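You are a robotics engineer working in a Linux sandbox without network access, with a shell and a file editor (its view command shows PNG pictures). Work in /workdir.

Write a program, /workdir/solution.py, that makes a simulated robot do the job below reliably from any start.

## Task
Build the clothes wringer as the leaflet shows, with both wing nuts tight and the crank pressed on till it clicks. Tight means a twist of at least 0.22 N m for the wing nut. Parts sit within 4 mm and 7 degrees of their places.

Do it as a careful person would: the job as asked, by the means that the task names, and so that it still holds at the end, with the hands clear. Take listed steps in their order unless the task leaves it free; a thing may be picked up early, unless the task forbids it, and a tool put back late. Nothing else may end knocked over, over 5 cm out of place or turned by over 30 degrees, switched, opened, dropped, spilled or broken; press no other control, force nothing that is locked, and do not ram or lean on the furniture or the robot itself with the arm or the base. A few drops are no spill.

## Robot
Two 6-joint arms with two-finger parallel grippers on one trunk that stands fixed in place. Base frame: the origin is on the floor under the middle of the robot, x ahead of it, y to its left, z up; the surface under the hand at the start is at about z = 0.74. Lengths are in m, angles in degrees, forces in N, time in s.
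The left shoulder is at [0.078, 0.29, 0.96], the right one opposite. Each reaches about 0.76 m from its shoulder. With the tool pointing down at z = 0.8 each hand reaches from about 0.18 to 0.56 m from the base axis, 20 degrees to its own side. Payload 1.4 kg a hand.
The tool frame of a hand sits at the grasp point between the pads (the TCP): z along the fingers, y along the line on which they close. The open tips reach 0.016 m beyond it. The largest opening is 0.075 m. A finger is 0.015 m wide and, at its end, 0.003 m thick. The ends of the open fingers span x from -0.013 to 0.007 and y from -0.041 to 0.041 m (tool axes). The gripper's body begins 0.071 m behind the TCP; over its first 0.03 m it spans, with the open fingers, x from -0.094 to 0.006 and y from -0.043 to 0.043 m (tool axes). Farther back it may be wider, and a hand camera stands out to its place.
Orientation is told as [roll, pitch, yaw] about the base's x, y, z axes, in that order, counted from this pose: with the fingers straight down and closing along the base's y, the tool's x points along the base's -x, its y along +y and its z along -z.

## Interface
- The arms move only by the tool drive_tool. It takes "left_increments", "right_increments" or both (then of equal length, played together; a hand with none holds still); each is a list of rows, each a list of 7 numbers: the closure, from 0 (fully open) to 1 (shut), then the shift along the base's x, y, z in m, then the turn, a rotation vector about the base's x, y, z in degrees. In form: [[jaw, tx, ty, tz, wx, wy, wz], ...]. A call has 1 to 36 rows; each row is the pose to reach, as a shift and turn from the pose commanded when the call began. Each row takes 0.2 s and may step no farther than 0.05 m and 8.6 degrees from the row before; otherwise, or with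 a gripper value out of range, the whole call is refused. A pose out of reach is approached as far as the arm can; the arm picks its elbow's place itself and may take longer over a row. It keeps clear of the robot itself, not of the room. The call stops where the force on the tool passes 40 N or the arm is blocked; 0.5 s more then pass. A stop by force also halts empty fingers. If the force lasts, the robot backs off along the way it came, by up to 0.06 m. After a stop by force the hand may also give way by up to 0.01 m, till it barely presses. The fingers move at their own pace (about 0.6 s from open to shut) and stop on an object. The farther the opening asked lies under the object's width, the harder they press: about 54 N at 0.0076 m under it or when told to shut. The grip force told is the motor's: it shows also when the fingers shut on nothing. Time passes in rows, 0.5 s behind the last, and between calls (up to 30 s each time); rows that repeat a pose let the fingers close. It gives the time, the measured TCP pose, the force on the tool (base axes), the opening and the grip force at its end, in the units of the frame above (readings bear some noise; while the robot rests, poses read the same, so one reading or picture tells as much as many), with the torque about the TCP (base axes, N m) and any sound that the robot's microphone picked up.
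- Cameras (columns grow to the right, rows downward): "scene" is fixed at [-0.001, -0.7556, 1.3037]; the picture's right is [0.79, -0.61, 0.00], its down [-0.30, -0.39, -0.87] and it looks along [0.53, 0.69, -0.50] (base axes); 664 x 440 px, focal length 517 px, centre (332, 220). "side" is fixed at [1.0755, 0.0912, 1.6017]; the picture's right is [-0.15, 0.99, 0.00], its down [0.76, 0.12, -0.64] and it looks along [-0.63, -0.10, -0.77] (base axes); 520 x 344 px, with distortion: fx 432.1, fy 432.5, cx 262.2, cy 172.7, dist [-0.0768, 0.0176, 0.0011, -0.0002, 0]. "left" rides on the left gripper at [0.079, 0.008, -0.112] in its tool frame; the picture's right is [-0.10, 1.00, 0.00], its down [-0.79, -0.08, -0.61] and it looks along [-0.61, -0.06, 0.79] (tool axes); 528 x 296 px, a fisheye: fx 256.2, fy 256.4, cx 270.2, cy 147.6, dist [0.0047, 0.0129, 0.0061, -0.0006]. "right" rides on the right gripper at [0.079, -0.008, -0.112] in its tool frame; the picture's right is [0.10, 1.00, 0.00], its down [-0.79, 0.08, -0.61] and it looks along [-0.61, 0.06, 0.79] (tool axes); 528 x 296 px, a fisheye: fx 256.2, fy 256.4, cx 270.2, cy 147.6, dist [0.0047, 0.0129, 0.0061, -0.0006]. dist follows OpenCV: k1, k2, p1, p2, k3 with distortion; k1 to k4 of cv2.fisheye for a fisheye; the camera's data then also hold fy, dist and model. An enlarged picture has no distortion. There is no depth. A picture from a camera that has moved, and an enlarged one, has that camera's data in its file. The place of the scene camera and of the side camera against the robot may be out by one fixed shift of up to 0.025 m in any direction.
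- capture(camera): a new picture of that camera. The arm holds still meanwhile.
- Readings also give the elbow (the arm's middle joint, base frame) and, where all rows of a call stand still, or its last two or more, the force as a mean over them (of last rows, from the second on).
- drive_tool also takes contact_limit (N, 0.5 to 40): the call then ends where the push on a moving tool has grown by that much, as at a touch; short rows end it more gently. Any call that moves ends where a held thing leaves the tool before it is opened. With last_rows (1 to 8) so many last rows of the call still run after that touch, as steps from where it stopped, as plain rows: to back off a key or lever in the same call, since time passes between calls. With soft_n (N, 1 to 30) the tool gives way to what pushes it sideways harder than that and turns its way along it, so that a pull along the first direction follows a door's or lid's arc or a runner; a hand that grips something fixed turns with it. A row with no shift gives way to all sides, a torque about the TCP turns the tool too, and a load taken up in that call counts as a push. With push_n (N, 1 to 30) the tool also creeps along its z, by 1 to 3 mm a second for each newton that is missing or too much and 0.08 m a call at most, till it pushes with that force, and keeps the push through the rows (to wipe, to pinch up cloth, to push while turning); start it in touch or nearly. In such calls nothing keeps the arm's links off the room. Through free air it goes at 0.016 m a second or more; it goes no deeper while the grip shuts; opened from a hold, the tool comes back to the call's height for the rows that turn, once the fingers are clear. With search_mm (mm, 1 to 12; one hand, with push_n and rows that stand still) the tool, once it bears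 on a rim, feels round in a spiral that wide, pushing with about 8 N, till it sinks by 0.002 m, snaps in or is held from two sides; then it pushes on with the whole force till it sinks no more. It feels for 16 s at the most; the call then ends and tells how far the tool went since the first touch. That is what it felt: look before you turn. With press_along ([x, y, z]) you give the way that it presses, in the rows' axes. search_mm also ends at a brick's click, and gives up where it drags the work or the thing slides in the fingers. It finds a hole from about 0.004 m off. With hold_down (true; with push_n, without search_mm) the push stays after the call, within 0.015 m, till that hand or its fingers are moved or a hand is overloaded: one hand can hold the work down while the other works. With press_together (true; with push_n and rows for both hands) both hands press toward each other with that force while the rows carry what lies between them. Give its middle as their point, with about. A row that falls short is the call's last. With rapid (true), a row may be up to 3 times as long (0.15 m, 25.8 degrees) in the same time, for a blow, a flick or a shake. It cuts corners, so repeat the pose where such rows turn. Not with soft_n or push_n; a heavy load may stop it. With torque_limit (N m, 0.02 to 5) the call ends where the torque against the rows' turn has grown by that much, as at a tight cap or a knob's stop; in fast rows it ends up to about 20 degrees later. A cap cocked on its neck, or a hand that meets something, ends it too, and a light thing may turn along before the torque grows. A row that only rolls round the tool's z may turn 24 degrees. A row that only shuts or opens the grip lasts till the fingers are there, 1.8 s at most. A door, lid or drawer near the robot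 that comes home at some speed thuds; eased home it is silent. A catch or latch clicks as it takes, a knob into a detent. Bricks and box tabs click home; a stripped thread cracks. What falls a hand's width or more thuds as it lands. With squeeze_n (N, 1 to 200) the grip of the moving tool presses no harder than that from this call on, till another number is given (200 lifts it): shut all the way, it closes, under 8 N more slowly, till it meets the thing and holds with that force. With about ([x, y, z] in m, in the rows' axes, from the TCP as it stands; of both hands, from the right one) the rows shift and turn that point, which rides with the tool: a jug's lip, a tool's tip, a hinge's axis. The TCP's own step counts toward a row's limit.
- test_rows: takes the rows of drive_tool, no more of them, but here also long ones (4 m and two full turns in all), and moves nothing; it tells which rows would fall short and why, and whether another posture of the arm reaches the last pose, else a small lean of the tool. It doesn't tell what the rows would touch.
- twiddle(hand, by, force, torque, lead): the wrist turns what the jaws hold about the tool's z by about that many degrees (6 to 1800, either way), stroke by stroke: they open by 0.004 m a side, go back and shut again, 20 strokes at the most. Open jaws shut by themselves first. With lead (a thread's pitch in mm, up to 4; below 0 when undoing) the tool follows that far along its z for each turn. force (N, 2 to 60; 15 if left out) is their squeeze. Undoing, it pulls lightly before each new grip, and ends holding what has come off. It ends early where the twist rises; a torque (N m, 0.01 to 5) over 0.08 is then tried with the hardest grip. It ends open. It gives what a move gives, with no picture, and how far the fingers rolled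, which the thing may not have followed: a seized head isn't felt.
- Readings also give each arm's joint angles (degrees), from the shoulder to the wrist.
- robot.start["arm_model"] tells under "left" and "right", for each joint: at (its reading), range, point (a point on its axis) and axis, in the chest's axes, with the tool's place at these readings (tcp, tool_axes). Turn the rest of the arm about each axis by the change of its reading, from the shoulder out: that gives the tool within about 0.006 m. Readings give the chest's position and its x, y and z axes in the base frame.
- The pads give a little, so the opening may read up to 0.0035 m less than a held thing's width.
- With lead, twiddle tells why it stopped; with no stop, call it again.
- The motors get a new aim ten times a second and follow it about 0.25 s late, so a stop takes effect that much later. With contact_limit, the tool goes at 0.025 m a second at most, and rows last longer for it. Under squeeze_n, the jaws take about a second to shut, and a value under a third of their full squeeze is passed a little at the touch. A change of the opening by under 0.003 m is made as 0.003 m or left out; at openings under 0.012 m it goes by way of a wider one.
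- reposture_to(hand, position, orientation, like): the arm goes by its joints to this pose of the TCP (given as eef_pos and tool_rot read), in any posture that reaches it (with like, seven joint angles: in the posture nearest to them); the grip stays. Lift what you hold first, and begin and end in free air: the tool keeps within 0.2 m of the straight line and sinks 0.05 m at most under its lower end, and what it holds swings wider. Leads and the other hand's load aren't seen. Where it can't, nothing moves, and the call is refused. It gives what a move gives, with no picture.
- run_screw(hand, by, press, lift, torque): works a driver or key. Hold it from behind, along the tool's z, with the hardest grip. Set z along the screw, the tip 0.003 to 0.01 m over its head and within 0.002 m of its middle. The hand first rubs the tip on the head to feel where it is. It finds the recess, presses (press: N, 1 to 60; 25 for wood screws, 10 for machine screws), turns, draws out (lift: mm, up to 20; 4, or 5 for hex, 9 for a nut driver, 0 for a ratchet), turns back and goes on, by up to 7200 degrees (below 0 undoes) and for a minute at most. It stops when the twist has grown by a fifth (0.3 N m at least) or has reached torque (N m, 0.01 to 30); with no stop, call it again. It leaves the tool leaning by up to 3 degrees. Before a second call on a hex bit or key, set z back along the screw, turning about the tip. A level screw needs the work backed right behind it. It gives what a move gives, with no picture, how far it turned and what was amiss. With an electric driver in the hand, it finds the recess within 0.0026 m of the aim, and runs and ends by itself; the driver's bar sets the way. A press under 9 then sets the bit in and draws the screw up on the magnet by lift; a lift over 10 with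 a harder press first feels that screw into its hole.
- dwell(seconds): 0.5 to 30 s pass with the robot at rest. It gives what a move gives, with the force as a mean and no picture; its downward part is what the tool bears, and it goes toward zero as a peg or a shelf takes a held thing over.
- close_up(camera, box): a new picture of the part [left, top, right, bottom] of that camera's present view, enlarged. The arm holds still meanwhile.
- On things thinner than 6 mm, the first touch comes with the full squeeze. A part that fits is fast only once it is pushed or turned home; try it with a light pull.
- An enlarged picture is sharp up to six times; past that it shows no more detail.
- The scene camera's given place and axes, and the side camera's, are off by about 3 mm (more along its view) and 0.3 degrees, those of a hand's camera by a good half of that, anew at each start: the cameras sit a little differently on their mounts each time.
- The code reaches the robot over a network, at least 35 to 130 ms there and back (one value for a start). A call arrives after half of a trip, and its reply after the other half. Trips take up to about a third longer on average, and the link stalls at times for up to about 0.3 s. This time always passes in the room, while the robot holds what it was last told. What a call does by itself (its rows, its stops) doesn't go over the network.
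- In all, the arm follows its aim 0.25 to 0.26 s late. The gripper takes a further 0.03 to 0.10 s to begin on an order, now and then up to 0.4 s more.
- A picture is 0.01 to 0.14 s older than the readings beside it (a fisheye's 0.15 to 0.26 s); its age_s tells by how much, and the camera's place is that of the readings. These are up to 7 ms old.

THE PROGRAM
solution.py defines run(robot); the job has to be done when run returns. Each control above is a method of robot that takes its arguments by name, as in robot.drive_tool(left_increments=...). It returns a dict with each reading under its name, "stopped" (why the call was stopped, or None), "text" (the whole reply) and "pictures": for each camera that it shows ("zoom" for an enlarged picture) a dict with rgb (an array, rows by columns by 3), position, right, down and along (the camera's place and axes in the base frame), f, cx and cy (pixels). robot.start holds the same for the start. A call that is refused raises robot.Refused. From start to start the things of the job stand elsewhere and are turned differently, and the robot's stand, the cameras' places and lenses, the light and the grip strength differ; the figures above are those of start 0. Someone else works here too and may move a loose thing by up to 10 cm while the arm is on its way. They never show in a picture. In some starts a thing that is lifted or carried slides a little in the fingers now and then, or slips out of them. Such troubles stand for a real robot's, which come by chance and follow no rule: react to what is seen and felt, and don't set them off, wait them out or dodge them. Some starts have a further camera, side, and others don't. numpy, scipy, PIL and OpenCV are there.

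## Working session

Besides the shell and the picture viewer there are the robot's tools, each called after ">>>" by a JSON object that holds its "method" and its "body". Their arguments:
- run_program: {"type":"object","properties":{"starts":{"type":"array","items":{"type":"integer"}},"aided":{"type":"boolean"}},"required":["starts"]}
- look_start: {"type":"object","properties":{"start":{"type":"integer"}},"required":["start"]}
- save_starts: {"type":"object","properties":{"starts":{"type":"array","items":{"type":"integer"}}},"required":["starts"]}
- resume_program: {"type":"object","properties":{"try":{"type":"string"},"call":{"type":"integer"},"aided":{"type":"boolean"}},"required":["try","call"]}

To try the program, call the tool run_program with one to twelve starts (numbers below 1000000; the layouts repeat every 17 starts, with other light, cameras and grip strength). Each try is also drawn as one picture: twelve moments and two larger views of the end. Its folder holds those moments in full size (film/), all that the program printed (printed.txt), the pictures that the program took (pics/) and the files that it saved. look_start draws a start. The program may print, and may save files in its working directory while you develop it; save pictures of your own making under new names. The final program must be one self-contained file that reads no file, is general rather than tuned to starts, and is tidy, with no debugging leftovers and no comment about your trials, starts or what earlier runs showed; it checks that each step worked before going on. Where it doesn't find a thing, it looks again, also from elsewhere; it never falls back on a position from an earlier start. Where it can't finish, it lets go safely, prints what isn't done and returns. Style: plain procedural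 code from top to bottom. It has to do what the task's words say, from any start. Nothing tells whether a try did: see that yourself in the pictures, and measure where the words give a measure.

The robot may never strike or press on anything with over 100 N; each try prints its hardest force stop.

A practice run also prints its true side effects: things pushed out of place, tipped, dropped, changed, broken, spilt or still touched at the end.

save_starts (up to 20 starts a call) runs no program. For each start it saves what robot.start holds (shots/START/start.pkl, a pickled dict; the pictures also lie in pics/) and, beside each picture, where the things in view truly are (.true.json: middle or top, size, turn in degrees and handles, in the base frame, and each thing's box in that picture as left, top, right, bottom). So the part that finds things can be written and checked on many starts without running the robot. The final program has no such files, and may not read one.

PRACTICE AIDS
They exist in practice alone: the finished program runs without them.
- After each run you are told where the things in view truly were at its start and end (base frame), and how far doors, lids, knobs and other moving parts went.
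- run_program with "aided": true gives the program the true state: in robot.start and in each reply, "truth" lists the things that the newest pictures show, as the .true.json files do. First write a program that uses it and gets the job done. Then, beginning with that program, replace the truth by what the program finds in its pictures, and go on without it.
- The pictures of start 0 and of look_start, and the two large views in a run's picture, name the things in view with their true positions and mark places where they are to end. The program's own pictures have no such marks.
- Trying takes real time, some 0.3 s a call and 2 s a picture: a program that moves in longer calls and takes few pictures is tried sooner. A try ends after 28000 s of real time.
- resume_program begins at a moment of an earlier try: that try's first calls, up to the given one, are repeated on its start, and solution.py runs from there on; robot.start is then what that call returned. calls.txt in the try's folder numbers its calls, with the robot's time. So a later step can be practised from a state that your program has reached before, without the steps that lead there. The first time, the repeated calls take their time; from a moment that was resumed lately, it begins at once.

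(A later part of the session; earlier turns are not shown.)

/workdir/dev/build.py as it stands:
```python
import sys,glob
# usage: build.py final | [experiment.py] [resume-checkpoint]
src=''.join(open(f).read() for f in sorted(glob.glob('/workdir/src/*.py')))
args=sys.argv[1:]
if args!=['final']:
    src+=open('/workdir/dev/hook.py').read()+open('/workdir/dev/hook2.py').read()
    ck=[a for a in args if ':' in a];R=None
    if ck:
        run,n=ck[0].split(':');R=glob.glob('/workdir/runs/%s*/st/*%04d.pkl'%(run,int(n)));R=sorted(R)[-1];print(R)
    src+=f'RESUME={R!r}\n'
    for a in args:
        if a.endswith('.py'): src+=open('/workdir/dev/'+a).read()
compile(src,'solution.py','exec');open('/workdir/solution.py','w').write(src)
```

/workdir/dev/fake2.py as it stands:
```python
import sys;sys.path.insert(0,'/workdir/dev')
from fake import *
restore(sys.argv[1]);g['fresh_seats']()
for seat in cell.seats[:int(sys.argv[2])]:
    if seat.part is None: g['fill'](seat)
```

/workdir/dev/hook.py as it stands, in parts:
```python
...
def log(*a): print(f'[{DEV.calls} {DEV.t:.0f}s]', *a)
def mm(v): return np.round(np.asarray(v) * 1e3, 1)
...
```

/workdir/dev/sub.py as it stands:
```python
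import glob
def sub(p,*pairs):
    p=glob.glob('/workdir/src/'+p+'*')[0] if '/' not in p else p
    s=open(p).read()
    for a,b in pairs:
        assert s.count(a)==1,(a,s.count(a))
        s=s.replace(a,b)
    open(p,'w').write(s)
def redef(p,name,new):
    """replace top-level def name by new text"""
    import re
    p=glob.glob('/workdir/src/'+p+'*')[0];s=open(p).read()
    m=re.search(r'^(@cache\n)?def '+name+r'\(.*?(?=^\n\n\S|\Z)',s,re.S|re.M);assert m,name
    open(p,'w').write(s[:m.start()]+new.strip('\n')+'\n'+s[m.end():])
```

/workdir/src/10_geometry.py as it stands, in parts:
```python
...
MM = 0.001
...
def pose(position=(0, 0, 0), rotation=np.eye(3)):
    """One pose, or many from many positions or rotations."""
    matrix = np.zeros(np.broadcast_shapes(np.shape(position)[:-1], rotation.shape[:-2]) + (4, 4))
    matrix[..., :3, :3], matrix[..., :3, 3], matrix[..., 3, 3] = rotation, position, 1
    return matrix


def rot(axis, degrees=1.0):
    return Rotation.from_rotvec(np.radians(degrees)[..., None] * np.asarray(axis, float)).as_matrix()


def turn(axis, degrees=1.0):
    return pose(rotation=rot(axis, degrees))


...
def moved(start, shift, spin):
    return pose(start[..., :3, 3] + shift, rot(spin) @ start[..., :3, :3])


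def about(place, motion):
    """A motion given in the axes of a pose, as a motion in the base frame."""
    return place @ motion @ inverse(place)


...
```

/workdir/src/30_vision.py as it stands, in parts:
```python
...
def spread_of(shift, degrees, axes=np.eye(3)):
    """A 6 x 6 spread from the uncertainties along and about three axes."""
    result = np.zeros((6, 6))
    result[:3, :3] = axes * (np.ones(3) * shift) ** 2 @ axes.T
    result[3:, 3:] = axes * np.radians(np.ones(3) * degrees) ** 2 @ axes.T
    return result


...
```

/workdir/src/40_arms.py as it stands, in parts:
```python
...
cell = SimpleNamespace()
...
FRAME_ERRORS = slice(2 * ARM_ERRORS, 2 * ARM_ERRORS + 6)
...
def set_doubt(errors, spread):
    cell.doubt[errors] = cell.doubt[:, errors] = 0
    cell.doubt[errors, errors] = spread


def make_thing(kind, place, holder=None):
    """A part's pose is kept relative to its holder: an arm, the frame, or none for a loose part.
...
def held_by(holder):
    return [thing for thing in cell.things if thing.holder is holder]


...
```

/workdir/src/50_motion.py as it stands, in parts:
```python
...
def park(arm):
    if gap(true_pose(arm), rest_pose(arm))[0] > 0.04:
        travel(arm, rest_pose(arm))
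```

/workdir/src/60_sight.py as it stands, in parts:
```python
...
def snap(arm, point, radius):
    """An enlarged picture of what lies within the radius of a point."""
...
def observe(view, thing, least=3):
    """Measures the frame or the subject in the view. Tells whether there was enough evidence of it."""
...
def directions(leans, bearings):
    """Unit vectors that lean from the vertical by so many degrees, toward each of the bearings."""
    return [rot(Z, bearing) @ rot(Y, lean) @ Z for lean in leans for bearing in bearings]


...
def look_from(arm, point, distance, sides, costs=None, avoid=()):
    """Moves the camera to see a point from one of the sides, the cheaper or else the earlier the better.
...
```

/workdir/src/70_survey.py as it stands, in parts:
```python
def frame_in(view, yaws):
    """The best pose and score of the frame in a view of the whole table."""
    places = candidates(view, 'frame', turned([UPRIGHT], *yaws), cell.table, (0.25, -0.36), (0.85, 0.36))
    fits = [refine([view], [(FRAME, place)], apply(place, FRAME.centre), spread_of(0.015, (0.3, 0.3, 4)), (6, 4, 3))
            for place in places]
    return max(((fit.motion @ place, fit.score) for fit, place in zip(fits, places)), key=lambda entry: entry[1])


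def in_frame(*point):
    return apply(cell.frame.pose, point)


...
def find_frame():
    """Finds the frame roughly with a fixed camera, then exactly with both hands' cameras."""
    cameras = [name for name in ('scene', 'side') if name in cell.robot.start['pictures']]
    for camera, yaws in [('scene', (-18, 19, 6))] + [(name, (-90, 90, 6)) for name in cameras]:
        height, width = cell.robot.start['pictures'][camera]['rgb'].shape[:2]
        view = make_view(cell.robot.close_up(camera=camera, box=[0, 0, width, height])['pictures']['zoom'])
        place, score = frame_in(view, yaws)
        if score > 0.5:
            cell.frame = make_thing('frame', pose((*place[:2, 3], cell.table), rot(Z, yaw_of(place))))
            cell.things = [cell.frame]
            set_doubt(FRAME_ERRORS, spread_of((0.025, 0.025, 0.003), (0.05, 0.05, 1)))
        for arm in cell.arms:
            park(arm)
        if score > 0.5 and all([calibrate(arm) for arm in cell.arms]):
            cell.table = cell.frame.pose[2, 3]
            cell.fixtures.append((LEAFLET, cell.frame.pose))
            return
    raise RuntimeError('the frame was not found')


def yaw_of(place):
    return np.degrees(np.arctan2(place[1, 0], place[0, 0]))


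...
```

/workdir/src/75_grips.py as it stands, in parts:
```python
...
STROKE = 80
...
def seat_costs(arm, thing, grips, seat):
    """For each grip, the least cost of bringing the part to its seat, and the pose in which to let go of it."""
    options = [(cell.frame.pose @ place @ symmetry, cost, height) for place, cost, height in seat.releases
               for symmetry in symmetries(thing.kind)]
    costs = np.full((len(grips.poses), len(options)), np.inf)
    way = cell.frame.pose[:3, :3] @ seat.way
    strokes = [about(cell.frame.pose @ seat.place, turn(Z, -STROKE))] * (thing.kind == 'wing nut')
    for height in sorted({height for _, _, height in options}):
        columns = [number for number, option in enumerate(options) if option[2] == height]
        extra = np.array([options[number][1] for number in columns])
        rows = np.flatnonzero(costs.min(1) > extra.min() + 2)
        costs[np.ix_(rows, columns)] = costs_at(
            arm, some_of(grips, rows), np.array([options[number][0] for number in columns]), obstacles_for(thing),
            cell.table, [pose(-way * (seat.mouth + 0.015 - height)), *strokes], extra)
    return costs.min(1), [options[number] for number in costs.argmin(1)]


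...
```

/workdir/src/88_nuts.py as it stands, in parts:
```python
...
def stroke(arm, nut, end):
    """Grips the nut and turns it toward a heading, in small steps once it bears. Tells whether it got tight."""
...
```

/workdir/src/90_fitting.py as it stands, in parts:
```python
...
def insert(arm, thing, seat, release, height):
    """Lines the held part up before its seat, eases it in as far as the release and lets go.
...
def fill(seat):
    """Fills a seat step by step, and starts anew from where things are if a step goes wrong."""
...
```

```bash
cd /workdir; grep -h -i -E "blocked|stopped in" runs/*/out.txt runs/*/printed.txt | cut -c1-260 | sed -E 's/row [0-9]+/row N/' | sort | uniq -c | sort -rn | head -20; grep -l -i blocked runs/*/out.txt runs/*/printed.txt; cat dev/e2.py | head -50; sed -n 1,60p runs/006_start14/out.txt | cut -c1-200
```

```text
      2 STOP stopped in row N (right hand): the arm was blocked (forearm on something outside); the commanded pose is now the measured one
      1 stopped in row N (left hand): the held thing left the tool; the commanded pose is now the measured one
      1 [803 1414s] STOPPED stopped in row N (right hand): the torque grew by the amount asked; the commanded pose is now the measured one
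      1 [653 1210s] STOPPED stopped in row N (left hand): the torque grew by the amount asked; the commanded pose is now the measured one
      1 [647 1196s] STOPPED stopped in row N (left hand): the held thing left the tool; the commanded pose is now the measured one
      1 [634 1080s] STOPPED stopped in row N (left hand): the torque grew by the amount asked; the commanded pose is now the measured one
      1 [527 828s] STOPPED stopped in row N (left hand): the force on the tool changed by as much as was asked; the commanded pose now lies on the row's line, as far along as the tool got
      1 STOP stopped in row N (right hand): the arm was blocked (hand on something outside); the commanded pose is now the measured one
runs/004_start0/out.txt
def view(h,P,d,tilt,yaw,rad,name,up=14,minz=0.81):
    M=lookpose(P,d,tilt,yaw,up)
    while M[2,3]<minz: d+=.005;M=lookpose(P,d,tilt,yaw,up)
    if margin(h,M)<0: print('no',name,M[:3,3],ik(h,M));return
    go(h,M,hold=1);zoom(h,P,rad);print(S.n,name,h,round(d,3),tilt,yaw,M[:3,3].round(3))
def run(robot):
    init(robot)
    go('right',pose([0.25,-0.35,1.05],0))
    go('left',pose([0.3,0.15,0.9],0))
    for name,P in [('pinned',[.423,.098,.764]),('tall',[.423,.156,.77]),('bottom',[.428,.01,.758]),('nut',[.36,.151,.756]),('spring',[.357,.084,.763]),('greyend',[.36,.226,.77])]:
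        for tilt,yaw in((-20,-30),(20,-40),(20,20)):
            view('left',P,.17,tilt,yaw,.04,name)
    go('left',pose([0.3,0.35,1.0],0))
    go('right',pose([0.3,-0.2,0.9],0))
    for name,P in [('tall2',[.401,-.138,.77]),('nut2',[.352,-.088,.758]),('crank',[.40,-.225,.76]),('crank',[.40,-.225,.76]),('bridge',[.41,-.35,.768])]:
        for tilt,yaw in((-20,30),(20,40),(20,-30)):
            view('right',P,.17,tilt,yaw,.06 if name=='crank' else .04,name)
    go('right',pose([0.3,-0.2,1.0],0))
    for P,d,tilt,yaw,rad in [([.555,-.115,.93],.2,45,0,.04),([.555,-.115,.93],.2,45,50,.04),([.555,-.115,.93],.17,25,30,.04),([.555,-.115,.83],.22,45,40,.07)]:
        view('right',P,d,tilt,yaw,rad,'post',minz=.97 if P[2]>.9 else .88)
    go('right',pose([0.3,-0.15,1.05],0))
    for yaw,tilt in ((0,0),(90,0),(-70,0),(0,60)):
        go('right',pose([0.36,-0.15,1.0],tilt,yaw),hold=1)
        view('left',[.36-.05*(tilt>0),-.15,1.08-.04*(tilt>0)],.42,60,-80,.15,'gripper')
    go('left',pose([0.3,0.35,1.0],0))
    go('right',pose([0.45,-0.115,.95],50))
    go('right',pose([0.53,-0.115,.90],50),hold=2);call('capture',camera='right')
    go('right',S.cmd['right'],jaw=1,hold=3,squeeze_n=30);show('right','grip')
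    for i in range(4):
        M=S.cmd['right'].copy();M[0,3]-=0.006;go('right',M,hold=3);show('right','pull')
    go('right',S.cmd['right'],jaw=0,hold=3)
    go('right',pose([0.42,-0.115,.98],50))
    save()
 left t 6.8 pos [0.4281 0.2375 0.8985] err mm [-4.9  1.5 -1.5] deg [0.1 0.7 0.5] F [-1.9, 0.1, -1.0] w 0.0751
 right t 11.0 pos [ 0.429  -0.019   0.9008] err mm [-4.  -3.   0.8] deg [-0.5  0.1 -0.3] F [-2.8, -2.7, 0.2] w 0.0751
[0. 0. 0.] left t 12.7 pos [0.4288 0.2345 0.8985] err mm [-4.2 -1.5 -1.5] deg [-0.1  0.6 -0.1] F [-1.2, -1.9, 0.0] w 0.0183
[0. 0. 0.] right t 12.7 pos [ 0.4301 -0.0168  0.9014] err mm [-2.9 -0.8  1.4] deg [-1.7 -0.1  2.3] F [-0.9, -1.3, -0.2] w 0.018
[('wringer frame', [0.455, 0.11, 0.843], -90.0, 0)]
[-0.02  0.    0.  ] left t 14.4 pos [0.4243 0.2334 0.9003] err mm [11.3 -2.6  0.3] deg [ 0.1 -1.5  0.3] F [7.5, -3.8, -0.1] w 0.018
[-0.02  0.    0.  ] right t 14.4 pos [ 0.4219 -0.0148  0.9027] err mm [8.9 1.2 2.7] deg [-1.8 -1.2  2.3] F [6.5, 3.8, 0.8] w 0.018
[('wringer frame', [0.451, 0.11, 0.844], -91.0, 1)]
[0.   0.   0.04] left t 16.4 pos [0.3985 0.2383 0.9018] err mm [-14.5   2.3 -38.2] deg [1.  5.6 0.9] F [4.8, -2.7, -11.7] w 0.018
[0.   0.   0.04] right t 16.4 pos [ 0.3989 -0.0134  0.9041] err mm [-14.1   2.6 -35.9] deg [-1.9  4.6  2.8] F [1.4, 1.0, -10.2] w 0.018
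[('wringer frame', [0.424, 0.114, 0.843], -90.0, 0)]
[0.   0.   0.06] left t 18.8 pos [0.376  0.2411 0.9361] err mm [-37.    5.1 -63.9] deg [ 1.5 13.7  1.3] F [1.8, -0.6, -18.8] w 0.018
[0.   0.   0.06] right t 18.8 pos [ 0.3795 -0.011   0.9384] err mm [-33.5   5.  -61.6] deg [-2.  11.9  3.3] F [-2.3, 0.7, -12.5] w 0.018
[('wringer frame', [0.394, 0.118, 0.873], -90.0, 7)]
[-0.05  0.    0.  ] left t 21.1 pos [0.3309 0.243  0.9495] err mm [-32.1   7.  -50.5] deg [ 1.8 12.7  1.3] F [4.9, -1.7, -15.4] w 0.018
[-0.05  0.    0.  ] right t 21.1 pos [ 0.3347 -0.0086  0.9501] err mm [-28.3   7.4 -49.9] deg [-1.5 11.1  3.6] F [0.2, 4.7, -11.5] w 0.018
[('wringer frame', [0.351, 0.12, 0.887], -89.0, 6)]
[ 0.    0.   -0.06] left t 23.5 pos [0.3555 0.242  0.9301] err mm [-7.5  6.  -9.9] deg [ 2.5  3.1 -0.3] F [4.3, -3.0, -0.6] w 0.018
[ 0.    0.   -0.06] right t 23.5 pos [ 0.3518 -0.0091  0.9233] err mm [-11.2   6.9 -16.7] deg [-0.1  3.5  1.5] F [0.9, 5.0, -3.3] w 0.018
[('wringer frame', [0.36, 0.12, 0.865], -92.0, 18)]
[0. 0. 0.] left t 25.3 pos [0.3594 0.2386 0.9359] err mm [-3.6  2.6 -4.1] deg [ 1.   1.2 -0. ] F [1.0, -1.6, -0.2] w 0.0748
[0. 0. 0.] right t 25.3 pos [ 0.3571 -0.0137  0.9325] err mm [-5.9  2.3 -7.5] deg [-0.2  1.7  0.8] F [0.1, 1.1, 0.5] w 0.0751
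[('wringer frame', [0.374, 0.127, 0.859], -96.0, 19)]
[-0.07  0.    0.1 ] left t 29.1 pos [0.293  0.2372 1.035 ] err mm [ 0.   1.2 -5. ] deg [ 0.1  0.7 -0.4] F [0.9, 0.8, -1.8] w 0.0748
[-0.07  0.    0.1 ] right t 29.1 pos [ 0.2937 -0.0154  1.0321] err mm [ 0.7  0.6 -7.9] deg [-0.7  1.   0.5] F [0.1, -0.5, -1.4] w 0.0751
[('wringer frame', [0.374, 0.127, 0.859], -96.0, 19)]
```

```bash
cd /workdir; python3 - <<'E'
import sys;sys.path.insert(0,'dev')
from sub import *
sub('75',("""    strokes = [about(cell.frame.pose @ seat.place, turn(Z, -STROKE))] * (thing.kind == 'wing nut')
""",""),("[pose(-way * (seat.mouth + 0.015 - height)), *strokes], extra)\n","""[pose(-way * (seat.mouth + 0.015 - height))], extra)
    if thing.kind == 'wing nut':
        costs = np.max([np.roll(costs, angle // 10, axis=1) for angle in range(0, STROKE + 1, 10)], axis=0)
"""),
('''and the pose in which to let go of it."""''','''and the pose in which to let go of it.

    A nut's cost is the highest along its first stroke.
    """'''))
sub('70',("def yaw_of(place):",'''def regain_frame():
    """Measures the frame from afar, and finds it anew if it has been moved."""
    for arm in sorted(cell.arms, key=lambda arm: len(held_by(arm))):
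        for bearing in (30, 0):
            if look_from(arm, in_frame(0, 0, 0.09), 0.42, directions((45, 55, 35), 180 - arm.side * (bearing + np.array([0, -15, 15])))):
                view = snap(arm, in_frame(0, 0, 0.09), 0.27)
                if observe(view, cell.frame, 25):
                    return
                place, score = frame_in(view, yaw_of(cell.frame.pose) + np.array([-24, 25, 0]) + (0, 0, 6))
                believed = cell.frame.pose
                put_frame(place, 6 * MM)
                if observe(view, cell.frame, 25):
                    return
                cell.frame.pose = believed
        park(arm)
    raise RuntimeError('the frame was not found again')


def put_frame(place, doubt):
    cell.frame.pose = pose((*place[:2, 3], cell.table), rot(Z, yaw_of(place)))
    set_doubt(FRAME_ERRORS, spread_of((doubt, doubt, doubt / 8), (0.05, 0.05, 1)))


def yaw_of(place):'''),
("yaw_of(cell.frame.pose) + np.array([-24, 25, 0]) + (0, 0, 6))","(yaw_of(cell.frame.pose) - 24, yaw_of(cell.frame.pose) + 25, 6))"),
("""            cell.frame = make_thing('frame', pose((*place[:2, 3], cell.table), rot(Z, yaw_of(place))))
            cell.things = [cell.frame]
            set_doubt(FRAME_ERRORS, spread_of((0.025, 0.025, 0.003), (0.05, 0.05, 1)))
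""","""            put_frame(place, 0.025)
"""),
("""    cameras = [name for name in ('scene'""","""    cell.frame = make_thing('frame', np.eye(4))
    cameras = [name for name in ('scene'"""),
("""        if score > 0.5:
            put_frame(place, 0.025)
""","""        if score > 0.5:
            put_frame(place, 0.025)
            cell.things = [cell.frame]
"""))
E
cat > dev/x6.py <<'E'
def experiment(robot):
    log(mm(cell.frame.pose[:3,3]),yaw_of(cell.frame.pose))
    regain_frame();log(mm(cell.frame.pose[:3,3]),yaw_of(cell.frame.pose))
    for k in (12,13): cell.seats[k].part.pose[:3,3]=cell.seats[k].place[:3,3]
    for seat in cell.seats[:16]:
        if not seat.done: fill(seat)
E
python3 dev/fake2.py runs/033_start0/st/ck0809.pkl 17 2>&1 | cut -c1-160 | grep -v " M \|settle"; python3 dev/build.py x6.py 033:809
```

```text
[1 4s] TAKE l feed board [-111.6  329.2   24.4] w46 tilt30 yaw-0 [0. 0. 7.]
[8 13s]  took 46.0  [ 0. -0.  0.] [-0.  0.  0.]
[10 15s] PASS [296.9  -1.8 886.2] [-11.78  43.95  28.43] tilt52 yaw-111
[12 21s] TAKE r feed board [-260.6  -77.7  149.9] w10 tilt69 yaw98 [  17. -131.    5.]
[19 30s]  took 10.0  [ 0. -0.  0.] [ 0.  0. -0.]
[24 39s] INSERT r feed board [56.5  0.  97. ] h9 tilt90 yaw54
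Traceback (most recent call last):
  File "/workdir/src/90_fitting.py", line 141, in fill
    advance(seat)
    ~~~~~~~^^^^^^
  File "/workdir/src/90_fitting.py", line 127, in advance
    carry_on(held[0], seat)
    ~~~~~~~~^^^^^^^^^^^^^^^
  File "/workdir/src/85_handling.py", line 154, in carry_on
    return insert(arm, thing, seat, inverse(cell.frame.pose) @ release[0], release[2])
  File "/workdir/dev/hook.py", line 62, in g
    r = f(*a, **k)
  File "/workdir/src/90_fitting.py", line 85, in insert
    travel(arm, tool_at_level(hover + 0.014))
    ~~~~~~^^^^^^^^^^^^^^^^^^^^^^^^^^^^^^^^^^^
  File "/workdir/src/50_motion.py", line 202, in travel
    raise RuntimeError(f'no clear way for the {arm.name} arm')
RuntimeError: no clear way for the right arm

During handling of the above exception, another exception occurred:

Traceback (most recent call last):
  File "/workdir/dev/fake2.py", line 5, in <module>
    if seat.part is None: g['fill'](seat)
                          ~~~~~~~~~^^^^^^
  File "/workdir/dev/hook.py", line 62, in g
    r = f(*a, **k)
  File "/workdir/src/90_fitting.py", line 142, in fill
    except (RuntimeError, cell.robot.Refused) as trouble:
                          ^^^^^^^^^^^^^^^^^^
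AttributeError: 'NoneType' object has no attribute 'Refused'
/workdir/runs/033_start0/st/ck0809.pkl
```

```bash
cd /workdir; ls; wc -l src/*.py; cat dev/build.py; cat dev/x6.py; cat dev/x4.py
```

```text
ck
dev
pics
runs
shots
solution.py
src
start0
v
   203 src/10_geometry.py
   150 src/20_models.py
   201 src/30_vision.py
   202 src/40_arms.py
   218 src/50_motion.py
   165 src/60_sight.py
   221 src/65_search.py
   136 src/70_survey.py
   266 src/75_grips.py
    40 src/80_seats.py
   154 src/85_handling.py
   104 src/88_nuts.py
   146 src/90_fitting.py
  2206 total
import sys,glob
# usage: build.py final | [experiment.py] [resume-checkpoint]
src=''.join(open(f).read() for f in sorted(glob.glob('/workdir/src/*.py')))
args=sys.argv[1:]
if args!=['final']:
    src+=open('/workdir/dev/hook.py').read()+open('/workdir/dev/hook2.py').read()
    ck=[a for a in args if ':' in a];R=None
    if ck:
        run,n=ck[0].split(':');R=glob.glob('/workdir/runs/%s*/st/*%04d.pkl'%(run,int(n)));R=sorted(R)[-1];print(R)
    src+=f'RESUME={R!r}\n'
    for a in args:
        if a.endswith('.py'): src+=open('/workdir/dev/'+a).read()
compile(src,'solution.py','exec');open('/workdir/solution.py','w').write(src)
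def experiment(robot):
    log(mm(cell.frame.pose[:3,3]),yaw_of(cell.frame.pose))
    regain_frame();log(mm(cell.frame.pose[:3,3]),yaw_of(cell.frame.pose))
    for k in (12,13): cell.seats[k].part.pose[:3,3]=cell.seats[k].place[:3,3]
    for seat in cell.seats[:16]:
        if not seat.done: fill(seat)
def experiment(robot):
    if not RESUME:
        set_up(robot);find_frame();cell.seats=leaflet_seats();survey()
    for seat in cell.seats[:UPTO]:
        if seat.part is None: fill(seat)
UPTO=14
```

```bash
cd /workdir; cat src/00*.py src/10*.py src/20*.py
```

```text
"""Builds the clothes wringer of the leaflet with both arms.

Every part has a solid model. The models are fitted to the edges in the cameras' pictures, which gives the
poses of the parts and, from the frame, the true poses of the hands. Grips are chosen by reach and clearance.
Lengths are in m (the models' drawings in mm), angles in degrees, poses are 4 x 4 matrices in the base frame.
"""
from functools import cache
from types import SimpleNamespace

import cv2
import numpy as np
from scipy.ndimage import minimum_filter1d
from scipy.spatial import ConvexHull
from scipy.spatial.transform import Rotation

MM = 0.001
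X, Y, Z = np.eye(3)


# ---------------------------------------------------------------- poses

def pose(position=(0, 0, 0), rotation=np.eye(3)):
    """One pose, or many from many positions or rotations."""
    matrix = np.zeros(np.broadcast_shapes(np.shape(position)[:-1], rotation.shape[:-2]) + (4, 4))
    matrix[..., :3, :3], matrix[..., :3, 3], matrix[..., 3, 3] = rotation, position, 1
    return matrix


def rot(axis, degrees=1.0):
    return Rotation.from_rotvec(np.radians(degrees)[..., None] * np.asarray(axis, float)).as_matrix()


def turn(axis, degrees=1.0):
    return pose(rotation=rot(axis, degrees))


def inverse(matrix):
    return np.linalg.inv(matrix)


def apply(matrix, points):
    """Carries a point or a list of points by a pose, or a list of points by each of many poses."""
    shift = matrix[:3, 3] if matrix.ndim == 2 else matrix[:, None, :3, 3]
    return np.asarray(points) @ np.swapaxes(matrix[..., :3, :3], -1, -2) + shift


def unit(vectors):
    return vectors / (np.linalg.norm(vectors, axis=-1, keepdims=True) + 1e-12)


def shifted(matrix, shift):
    return pose(shift) @ matrix


def difference(target, start):
    """The shift and the rotation vector (degrees) that lead from start to target, in base axes."""
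    spin = Rotation.from_matrix(target[:3, :3] @ start[:3, :3].T).as_rotvec(degrees=True)
    return target[:3, 3] - start[:3, 3], spin


def moved(start, shift, spin):
    return pose(start[..., :3, 3] + shift, rot(spin) @ start[..., :3, :3])


def about(place, motion):
    """A motion given in the axes of a pose, as a motion in the base frame."""
    return place @ motion @ inverse(place)


def gap(first, second):
    shift, spin = difference(first, second)
    return np.linalg.norm(shift), np.linalg.norm(spin)


def blend(start, target, share):
    shift, spin = difference(target, start)
    return moved(start, share * shift, share * spin)


# ---------------------------------------------------------------- solid models

def prism(outline, low, high, axis=2):
    """Corners of a convex outline drawn out along an axis."""
    return np.array([np.insert(np.array(point, float), axis, end) for point in outline for end in (low, high)])


def block(x, y, z):
    return np.array([(a, b, c) for a in x for b in y for c in z], float)


def lathe(profile, centre=(0, 0), axis=2, sides=20):
    """Corners of a convex turned shape; the profile lists (place along the axis, radius)."""
    angles = np.arange(sides) * 2 * np.pi / sides
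    return np.array([np.insert(centre + radius * np.array([np.cos(a), np.sin(a)]), axis, place)
                     for place, radius in profile for a in angles])


def depth_in(planes, points):
    """How far points lie outside a convex solid (negative inside)."""
    return (points @ planes[:, :3].T + planes[:, 3]).max(axis=-1)


def make_model(shapes, spacing=1.5, marks=(), above=-np.inf):
    """A union of convex shapes with points sampled on its edges above a height. Marks add edges but no matter."""
    hulls = [ConvexHull(shape * MM) for shape in list(shapes) + list(marks)]
    solids = [np.unique(np.round(np.vstack([hull.equations, np.c_[np.eye(3), -hull.max_bound], np.c_[-np.eye(3), hull.min_bound]]), 6), axis=0)
              for hull in hulls[:len(shapes)]]
    rows = []
    for index, hull in enumerate(hulls):
        samples = []
        for face, neighbours in enumerate(hull.neighbors):
            for corner, other in enumerate(neighbours):
                first, second = hull.equations[face, :3], hull.equations[other, :3]
                if other < face or first @ second > 0.9995:
                    continue
                a, b = hull.points[np.delete(hull.simplices[face], corner)]
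                length = np.linalg.norm(b - a)
                count = max(1, round(length / (spacing * MM)))
                for share in (np.arange(count) + 0.5) / count:
                    samples.append([*(a + share * (b - a)), *(b - a) / length, *first, *second, length / count])
        samples = np.array(samples)
        points, first, second = samples[:, :3], samples[:, 6:9], samples[:, 9:12]
        sharp = (first * second).sum(1) < 0.85
        covered = np.zeros((3, len(points)), bool)
        for probe, way in enumerate((first + second, first - second, second - first)):
            for planes in solids[:index] + solids[index + 1:] if index < len(solids) else ():
                covered[probe] |= depth_in(planes, points + 0.3 * MM * unit(way)) < 0
        keep = np.where(sharp, covered.sum(0) % 2 == 0, ~covered[0])
        rows.append(np.column_stack([samples, sharp])[keep])
    rows = np.vstack(rows)
    corners = [hull.points[hull.vertices] for hull in hulls[:len(shapes)]]
    middles = np.array([(c.min(0) + c.max(0)) / 2 for c in corners])
    everything = np.vstack(corners)
    outline = np.vstack([everything, rows[:, :3]])
    outline = outline[np.unique(np.round(outline / (2 * spacing * MM)), axis=0, return_index=True)[1]]
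    rows = rows[rows[:, 2] > above * MM]
    return SimpleNamespace(
        points=rows[:, :3], tangents=rows[:, 3:6], first=rows[:, 6:9], second=rows[:, 9:12],
        lengths=rows[:, 12], sharp=rows[:, 13] > 0, solids=solids, middles=middles, outline=outline, pieces=corners, holes=(),
        corners=everything[ConvexHull(everything).vertices], boxes=np.array([(c.min(0), c.max(0)) for c in corners]),
        radii=np.array([np.linalg.norm(c - m, axis=1).max() for c, m in zip(corners, middles)]),
        centre=(everything.min(0) + everything.max(0)) / 2, size=np.linalg.norm(np.ptp(everything, axis=0)) / 2)


def hidden(model, eye, points):
    """Which of the points the model hides from the eye, all in the model's frame."""
    result = np.zeros(len(points), bool)
    rays = eye - points
    lengths = (rays * rays).sum(1)
    for planes, middle, radius in zip(model.solids, model.middles, model.radii):
        share = np.clip(((middle - points) * rays).sum(1) / lengths, 0, 1)
        near = np.flatnonzero(~result & (((points + share[:, None] * rays - middle) ** 2).sum(1) < radius ** 2))
        if len(near):
            height = points[near] @ planes[:, :3].T + planes[:, 3] + 0.15 * MM
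            slope = rays[near] @ planes[:, :3].T + 1e-12
            crossing = -height / slope
            result[near] = np.where(slope < 0, crossing, 0).max(1).clip(0) < np.where(slope > 0, crossing, 1).min(1)
    return result


def screened(bodies, eye, points):
    """Which of the points any of the bodies, a list of (model, pose), hides from the eye."""
    result = np.zeros(len(points), bool)
    for model, place in bodies:
        back = inverse(place)
        result[~result] = hidden(model, apply(back, eye), apply(back, points[~result]))
    return result


def distances(model, points, cap):
    """How far points lie from the model, up to the cap, all in the model's frame."""
    flat = points.reshape(-1, 3)
    result = np.full(len(flat), cap)
    near = np.arange(len(flat))
    for axis, (low, high) in enumerate(zip(model.boxes[:, 0].min(0), model.boxes[:, 1].max(0))):
        near = near[np.abs(flat[near, axis] - (low + high) / 2) < (high - low) / 2 + cap]
    columns = flat[near].T.copy()
    for planes, (low, high) in zip(model.solids, model.boxes) if len(near) else ():
        inside = near[((columns > low[:, None] - cap) & (columns < high[:, None] + cap)).all(0)]
        if len(inside):
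            result[inside] = np.minimum(result[inside], depth_in(planes, flat[inside]))
    return result.reshape(points.shape[:-1])


def clearance(movers, places, obstacles, cap=0.012):
    """The least distance, up to the cap, between the movers at each of their places and the obstacles.

    Movers and obstacles are lists of (model, pose); the movers' poses are relative to the places.
    """
    result = np.full(len(places), cap)
    for model, offset in movers:
        poses = places @ offset
        centres = apply(poses, model.centre[None])[:, 0]
        for other, place in obstacles:
            local = apply(inverse(place), centres)[:, None]
            apart = np.maximum(other.boxes[:, 0] - local, local - other.boxes[:, 1]).clip(0)
            near = np.flatnonzero((np.linalg.norm(apart, axis=2).min(1) < model.size + cap) & (result > -2 * MM))
            for some in np.array_split(near, len(near) // 300 + 1) if len(near) else ():
                relative = inverse(place) @ poses[some]
                ours = distances(other, apply(relative, model.outline), cap).min(1)
                theirs = distances(model, apply(inverse(relative), other.outline), cap).min(1)
                result[some] = np.minimum.reduce([result[some], ours, theirs])
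    return result


# ---------------------------------------------------------------- the parts, drawn in mm

def frame_model():
    """Origin under the middle of the base, x away from the robot, the rollers along y."""
    shapes = [block((-74.2, 74.2), (-149.5, 149.5), (1, 11.6))]
    for side in (1, -1):
        cheek = (side * 117.2, side * 134.7)
        shapes.append(prism([(-65.5, 11.6), (65.5, 11.6), (27.4, 69.3), (-27.4, 69.3)], *cheek, axis=1))
        shapes.append(block((side * 53, side * 56), (-60.5, 60.5), (11.6, 15.6)))
        shapes.append(block((-29, 29), (side * 103, side * 106), (11.6, 15.6)))
        for way in (1, -1):
            shapes.append(block((way * 14.35, way * 27), cheek, (69.3, 184.7)))
            shapes.append(prism([(way * 27, 66.3), (way * 27, 96.9), (way * 74.8, 96.9), (way * 74.8, 89.3)], *cheek, axis=1))
            shapes.append(lathe([(96.9, 2.9), (108.5, 2.9), (111.5, 1.8)], (way * 56.5, side * 126), sides=14))
            stud = [(184.7, 2.9), (205, 2.9), (205.8, 2.3)] if side != way else [(184.7, 2.9), (193.3, 2.9), (196.3, 1.8)]
            shapes.append(lathe(stud, (way * 20.7, side * 126), sides=14))
    return make_model(shapes)


def bearing_model(height, groove_above, groove_below, extra=()):
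    """Origin under the middle, the shaft's grooves along y."""
    arc = np.linspace(0, np.pi, 9)
    xs, cuts = np.r_[-12.1, -6.8 * np.cos(arc), 12.1], np.r_[0, 6.8 * np.sin(arc), 0]
    shapes = [prism([(xs[k], z) for k in (n, n + 1) for z in (groove_below * cuts[k], height - groove_above * cuts[k])],
                    -13.5, 13.5, axis=1) for n in range(len(xs) - 1)]
    shapes += [block((a * 12.1, a * 18.9), (b * 9.8, b * 13.5), (0, height)) for a in (1, -1) for b in (1, -1)]
    return make_model(shapes + list(extra), 1.0)


def roller_model(with_crank_end):
    """Origin in the middle, the axis along y, the crank's end at -y."""
    shapes = [lathe([(-110, 19.5), (-107.5, 22), (107.5, 22), (110, 19.5)], axis=1, sides=28),
              lathe([(-152.7 if with_crank_end else -142, 6.1), (142, 6.1)], axis=1)]
    if with_crank_end:
        shapes.append(lathe([(-170, 3.5), (-167.6, 4.65), (-152.7, 4.65)], axis=1))
    return make_model(shapes)


def plank_model(width, thickness, holes):
    """Origin under the middle, the length along y."""
    marks = [lathe([(thickness - 0.1, 3.7), (thickness, 3.7)], (x, y), sides=16) for x in holes for y in (126, -126)]
    model = make_model([block((-width / 2, width / 2), (-140, 140), (0, thickness))], marks=marks)
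    model.holes = block(holes, (126, -126), (thickness,)) * MM
    return model


def pan_model():
    """Origin under the middle, the length along y. Of its edges only the rim is sharp enough to be looked for."""
    ring = np.array([(a * 42 + 8 * np.cos(t), b * 92 + 8 * np.sin(t))
                     for quarter, (a, b) in enumerate(((1, 1), (-1, 1), (-1, -1), (1, -1)))
                     for t in (quarter + np.linspace(0, 1, 5)) * np.pi / 2])
    inner = ring * (49.2 / 50, 99.2 / 100)
    walls = [prism([ring[k - 1], ring[k], inner[k], inner[k - 1]], 1, 22) for k in range(len(ring))]
    return make_model(walls + [prism(ring, 0, 1)], 2.5, above=20)


def spring_model(spin):
    """Origin under the middle, the axis along z. Its edges are those of the wire; a core hides the far side."""
    def normal(turns, around):
        angle = 2 * np.pi * turns + np.radians(spin)
        return np.column_stack([np.cos(angle) * np.cos(around), np.sin(angle) * np.cos(around), np.sin(around)])

    def surface(turns, around):
        height = np.interp(turns, (0, 0.72, 6.28, 7), (1.1, 1.2, 29.4, 29.5))
        return MM * (7.1 * normal(turns, 0 * around) + np.outer(height, Z) + 1.2 * normal(turns, around))

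    rows = []
    for arounds, along, across, length in ((np.arange(12) / 2, 0, 0.25, 1.2), (np.arange(-2, 3) / 2, 1 / 72, 0, 1.2)):
        turns, around = (grid.ravel() for grid in np.meshgrid(np.arange(0, 7, 1 / 36), arounds * np.pi / 3))
        step = along, across * np.pi / 3
        points = surface(turns, around)
        rows.append(np.column_stack([points, unit(surface(turns + step[1] / 100, around + step[0]) - points),
                                     normal(turns - step[0], around - step[1]), normal(turns + step[0], around + step[1]),
                                     np.full(len(points), length * MM)]))
    rows = np.vstack(rows)
    model = make_model([lathe([(0, 8.3), (30.6, 8.3)])], 1.0)
    model.points, model.tangents, model.first, model.second = np.split(rows[:, :12], 4, axis=1)
    model.lengths, model.sharp = rows[:, 12], np.zeros(len(rows), bool)
    model.solids = make_model([lathe([(2.5, 5.6), (28, 5.6)])]).solids
    return model


def nut_model():
    """Origin under the hub, the axis along z, the wings along x."""
    wing = [(6.4, 2.3), (17.5, 9.2), (17.8, 12), (17.7, 19), (15.5, 20.9), (11.2, 20.5), (5.9, 9.8)]
    shapes = [prism([(way * x, z) for x, z in wing], -2, 2, axis=1) for way in (1, -1)]
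    return make_model(shapes + [lathe([(0, 7.8), (11, 7.8)], sides=24)], 0.7, [lathe([(-0.05, 3.3), (11.05, 3.3)], sides=16)])


def crank_model():
    """Origin at the bottom of the socket, which opens toward +y; the arm hangs along -z."""
    plate = np.vstack([lathe([(-5.6, 10.5), (0, 10.5)], (0, z), axis=1) for z in (0, -55.5)])
    hub = lathe([(0, 10.5), (18.6, 10.5)], axis=1)
    handle = lathe([(-5.6, 6.3), (-17.3, 11.1), (-51.6, 11.1), (-61, 9.3)], (0, -55.5), axis=1)
    return make_model([plate, hub, handle], 1.0, [lathe([(18.5, 5.2), (18.6, 5.2)], axis=1)])


def finger_model(side):
    """In tool axes, with the pad's face at y = 0."""
    sections = [(16, 6.5, -0.3, 0, 1.9), (4, 6.8, -10.6, 0, 4.3), (-10, 7.2, -23.7, 0.6, 6.3),
                (-25, 7.6, -37, 1.4, 11.1), (-40, 8, -48.2, 2.2, 17.2), (-52, 8.4, -69.1, 2.8, 22.1),
                (-62, 8.6, -93.7, 3.3, 22.5), (-71, 8.6, -93.7, 3.3, 22.5)]
    rings = [block((front, back), (side * inner, side * outer), (z,)) for z, front, back, inner, outer in sections]
    return make_model([np.vstack(pair) for pair in zip(rings, rings[1:])], 1.2)


def hand_model():
    """The gripper behind its fingers, in tool axes."""
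    return make_model([block((-92, 7), (-44, 44), (-88, -65)), lathe([(-195, 30), (-88, 30)], (-44, 0), sides=10),
                       block((-100, -70), (-17, 17), (-122, -88))], 2.5)


def camera_model():
    """A hand's camera on its stalk, in tool axes."""
    return make_model([block((-16, 70), (-12, 12), (-126, -114)),
                       prism([(63, -121), (83, -105.5), (98, -125), (78, -140.5)], -21, 21, axis=1)], 2.5)


def stand_model():
    """The robot's platform, its mast and the feet of its arms in the base frame, with the berth that the arms give them."""
    feet = [lathe([(865, 62), (1030, 58)], (65, y), sides=8) for y in (300, -300)]
    return make_model([block((-100, 168), (-470, 470), (770, 865)), block((-100, 10), (-50, 50), (865, 1500)), *feet], 8)


FRAME = frame_model()
FINGERS = {side: finger_model(side) for side in (1, -1)}
HAND = hand_model()
CAMERA = camera_model()
STAND = stand_model()
WRIST = make_model([block((-36, 62), (-36, 36), (-38, 110))], 5)
FOREARM = make_model([block((-35, 75), (-36, 36), (-35, 225))], 6)
LEAFLET = make_model([block((115, 300), (-230, 230), (0, 330))], 10)
COILS = [spring_model(spin) for spin in range(0, 360, 30)]
WEIGHTS = {'grey roller': 5.4, 'cream roller': 5.0, 'bridge': 1.3, 'feed board': 0.8, 'drip pan': 1.0, 'crank': 0.8}
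MODELS = {
    'drip pan': pan_model(),
    'bottom bearing': bearing_model(20, 1, 0),
    'tall bearing': bearing_model(45, 1, 1),
    'pinned bearing': bearing_model(18, 0, 1, [lathe([(18, 5), (28.8, 5), (32, 3.6)])]),
    'grey roller': roller_model(True),
    'cream roller': roller_model(False),
    'spring': COILS[0],
    'bridge': plank_model(56, 12, (20.7, -20.7)),
    'feed board': plank_model(46, 10, (0,)),
    'wing nut': nut_model(),
    'crank': crank_model(),
    'parts board': make_model([block((-60, 60), (-166, 166), (0, 8))], 2.5),
}cat: 'src/00*.py': No such file or directory
```

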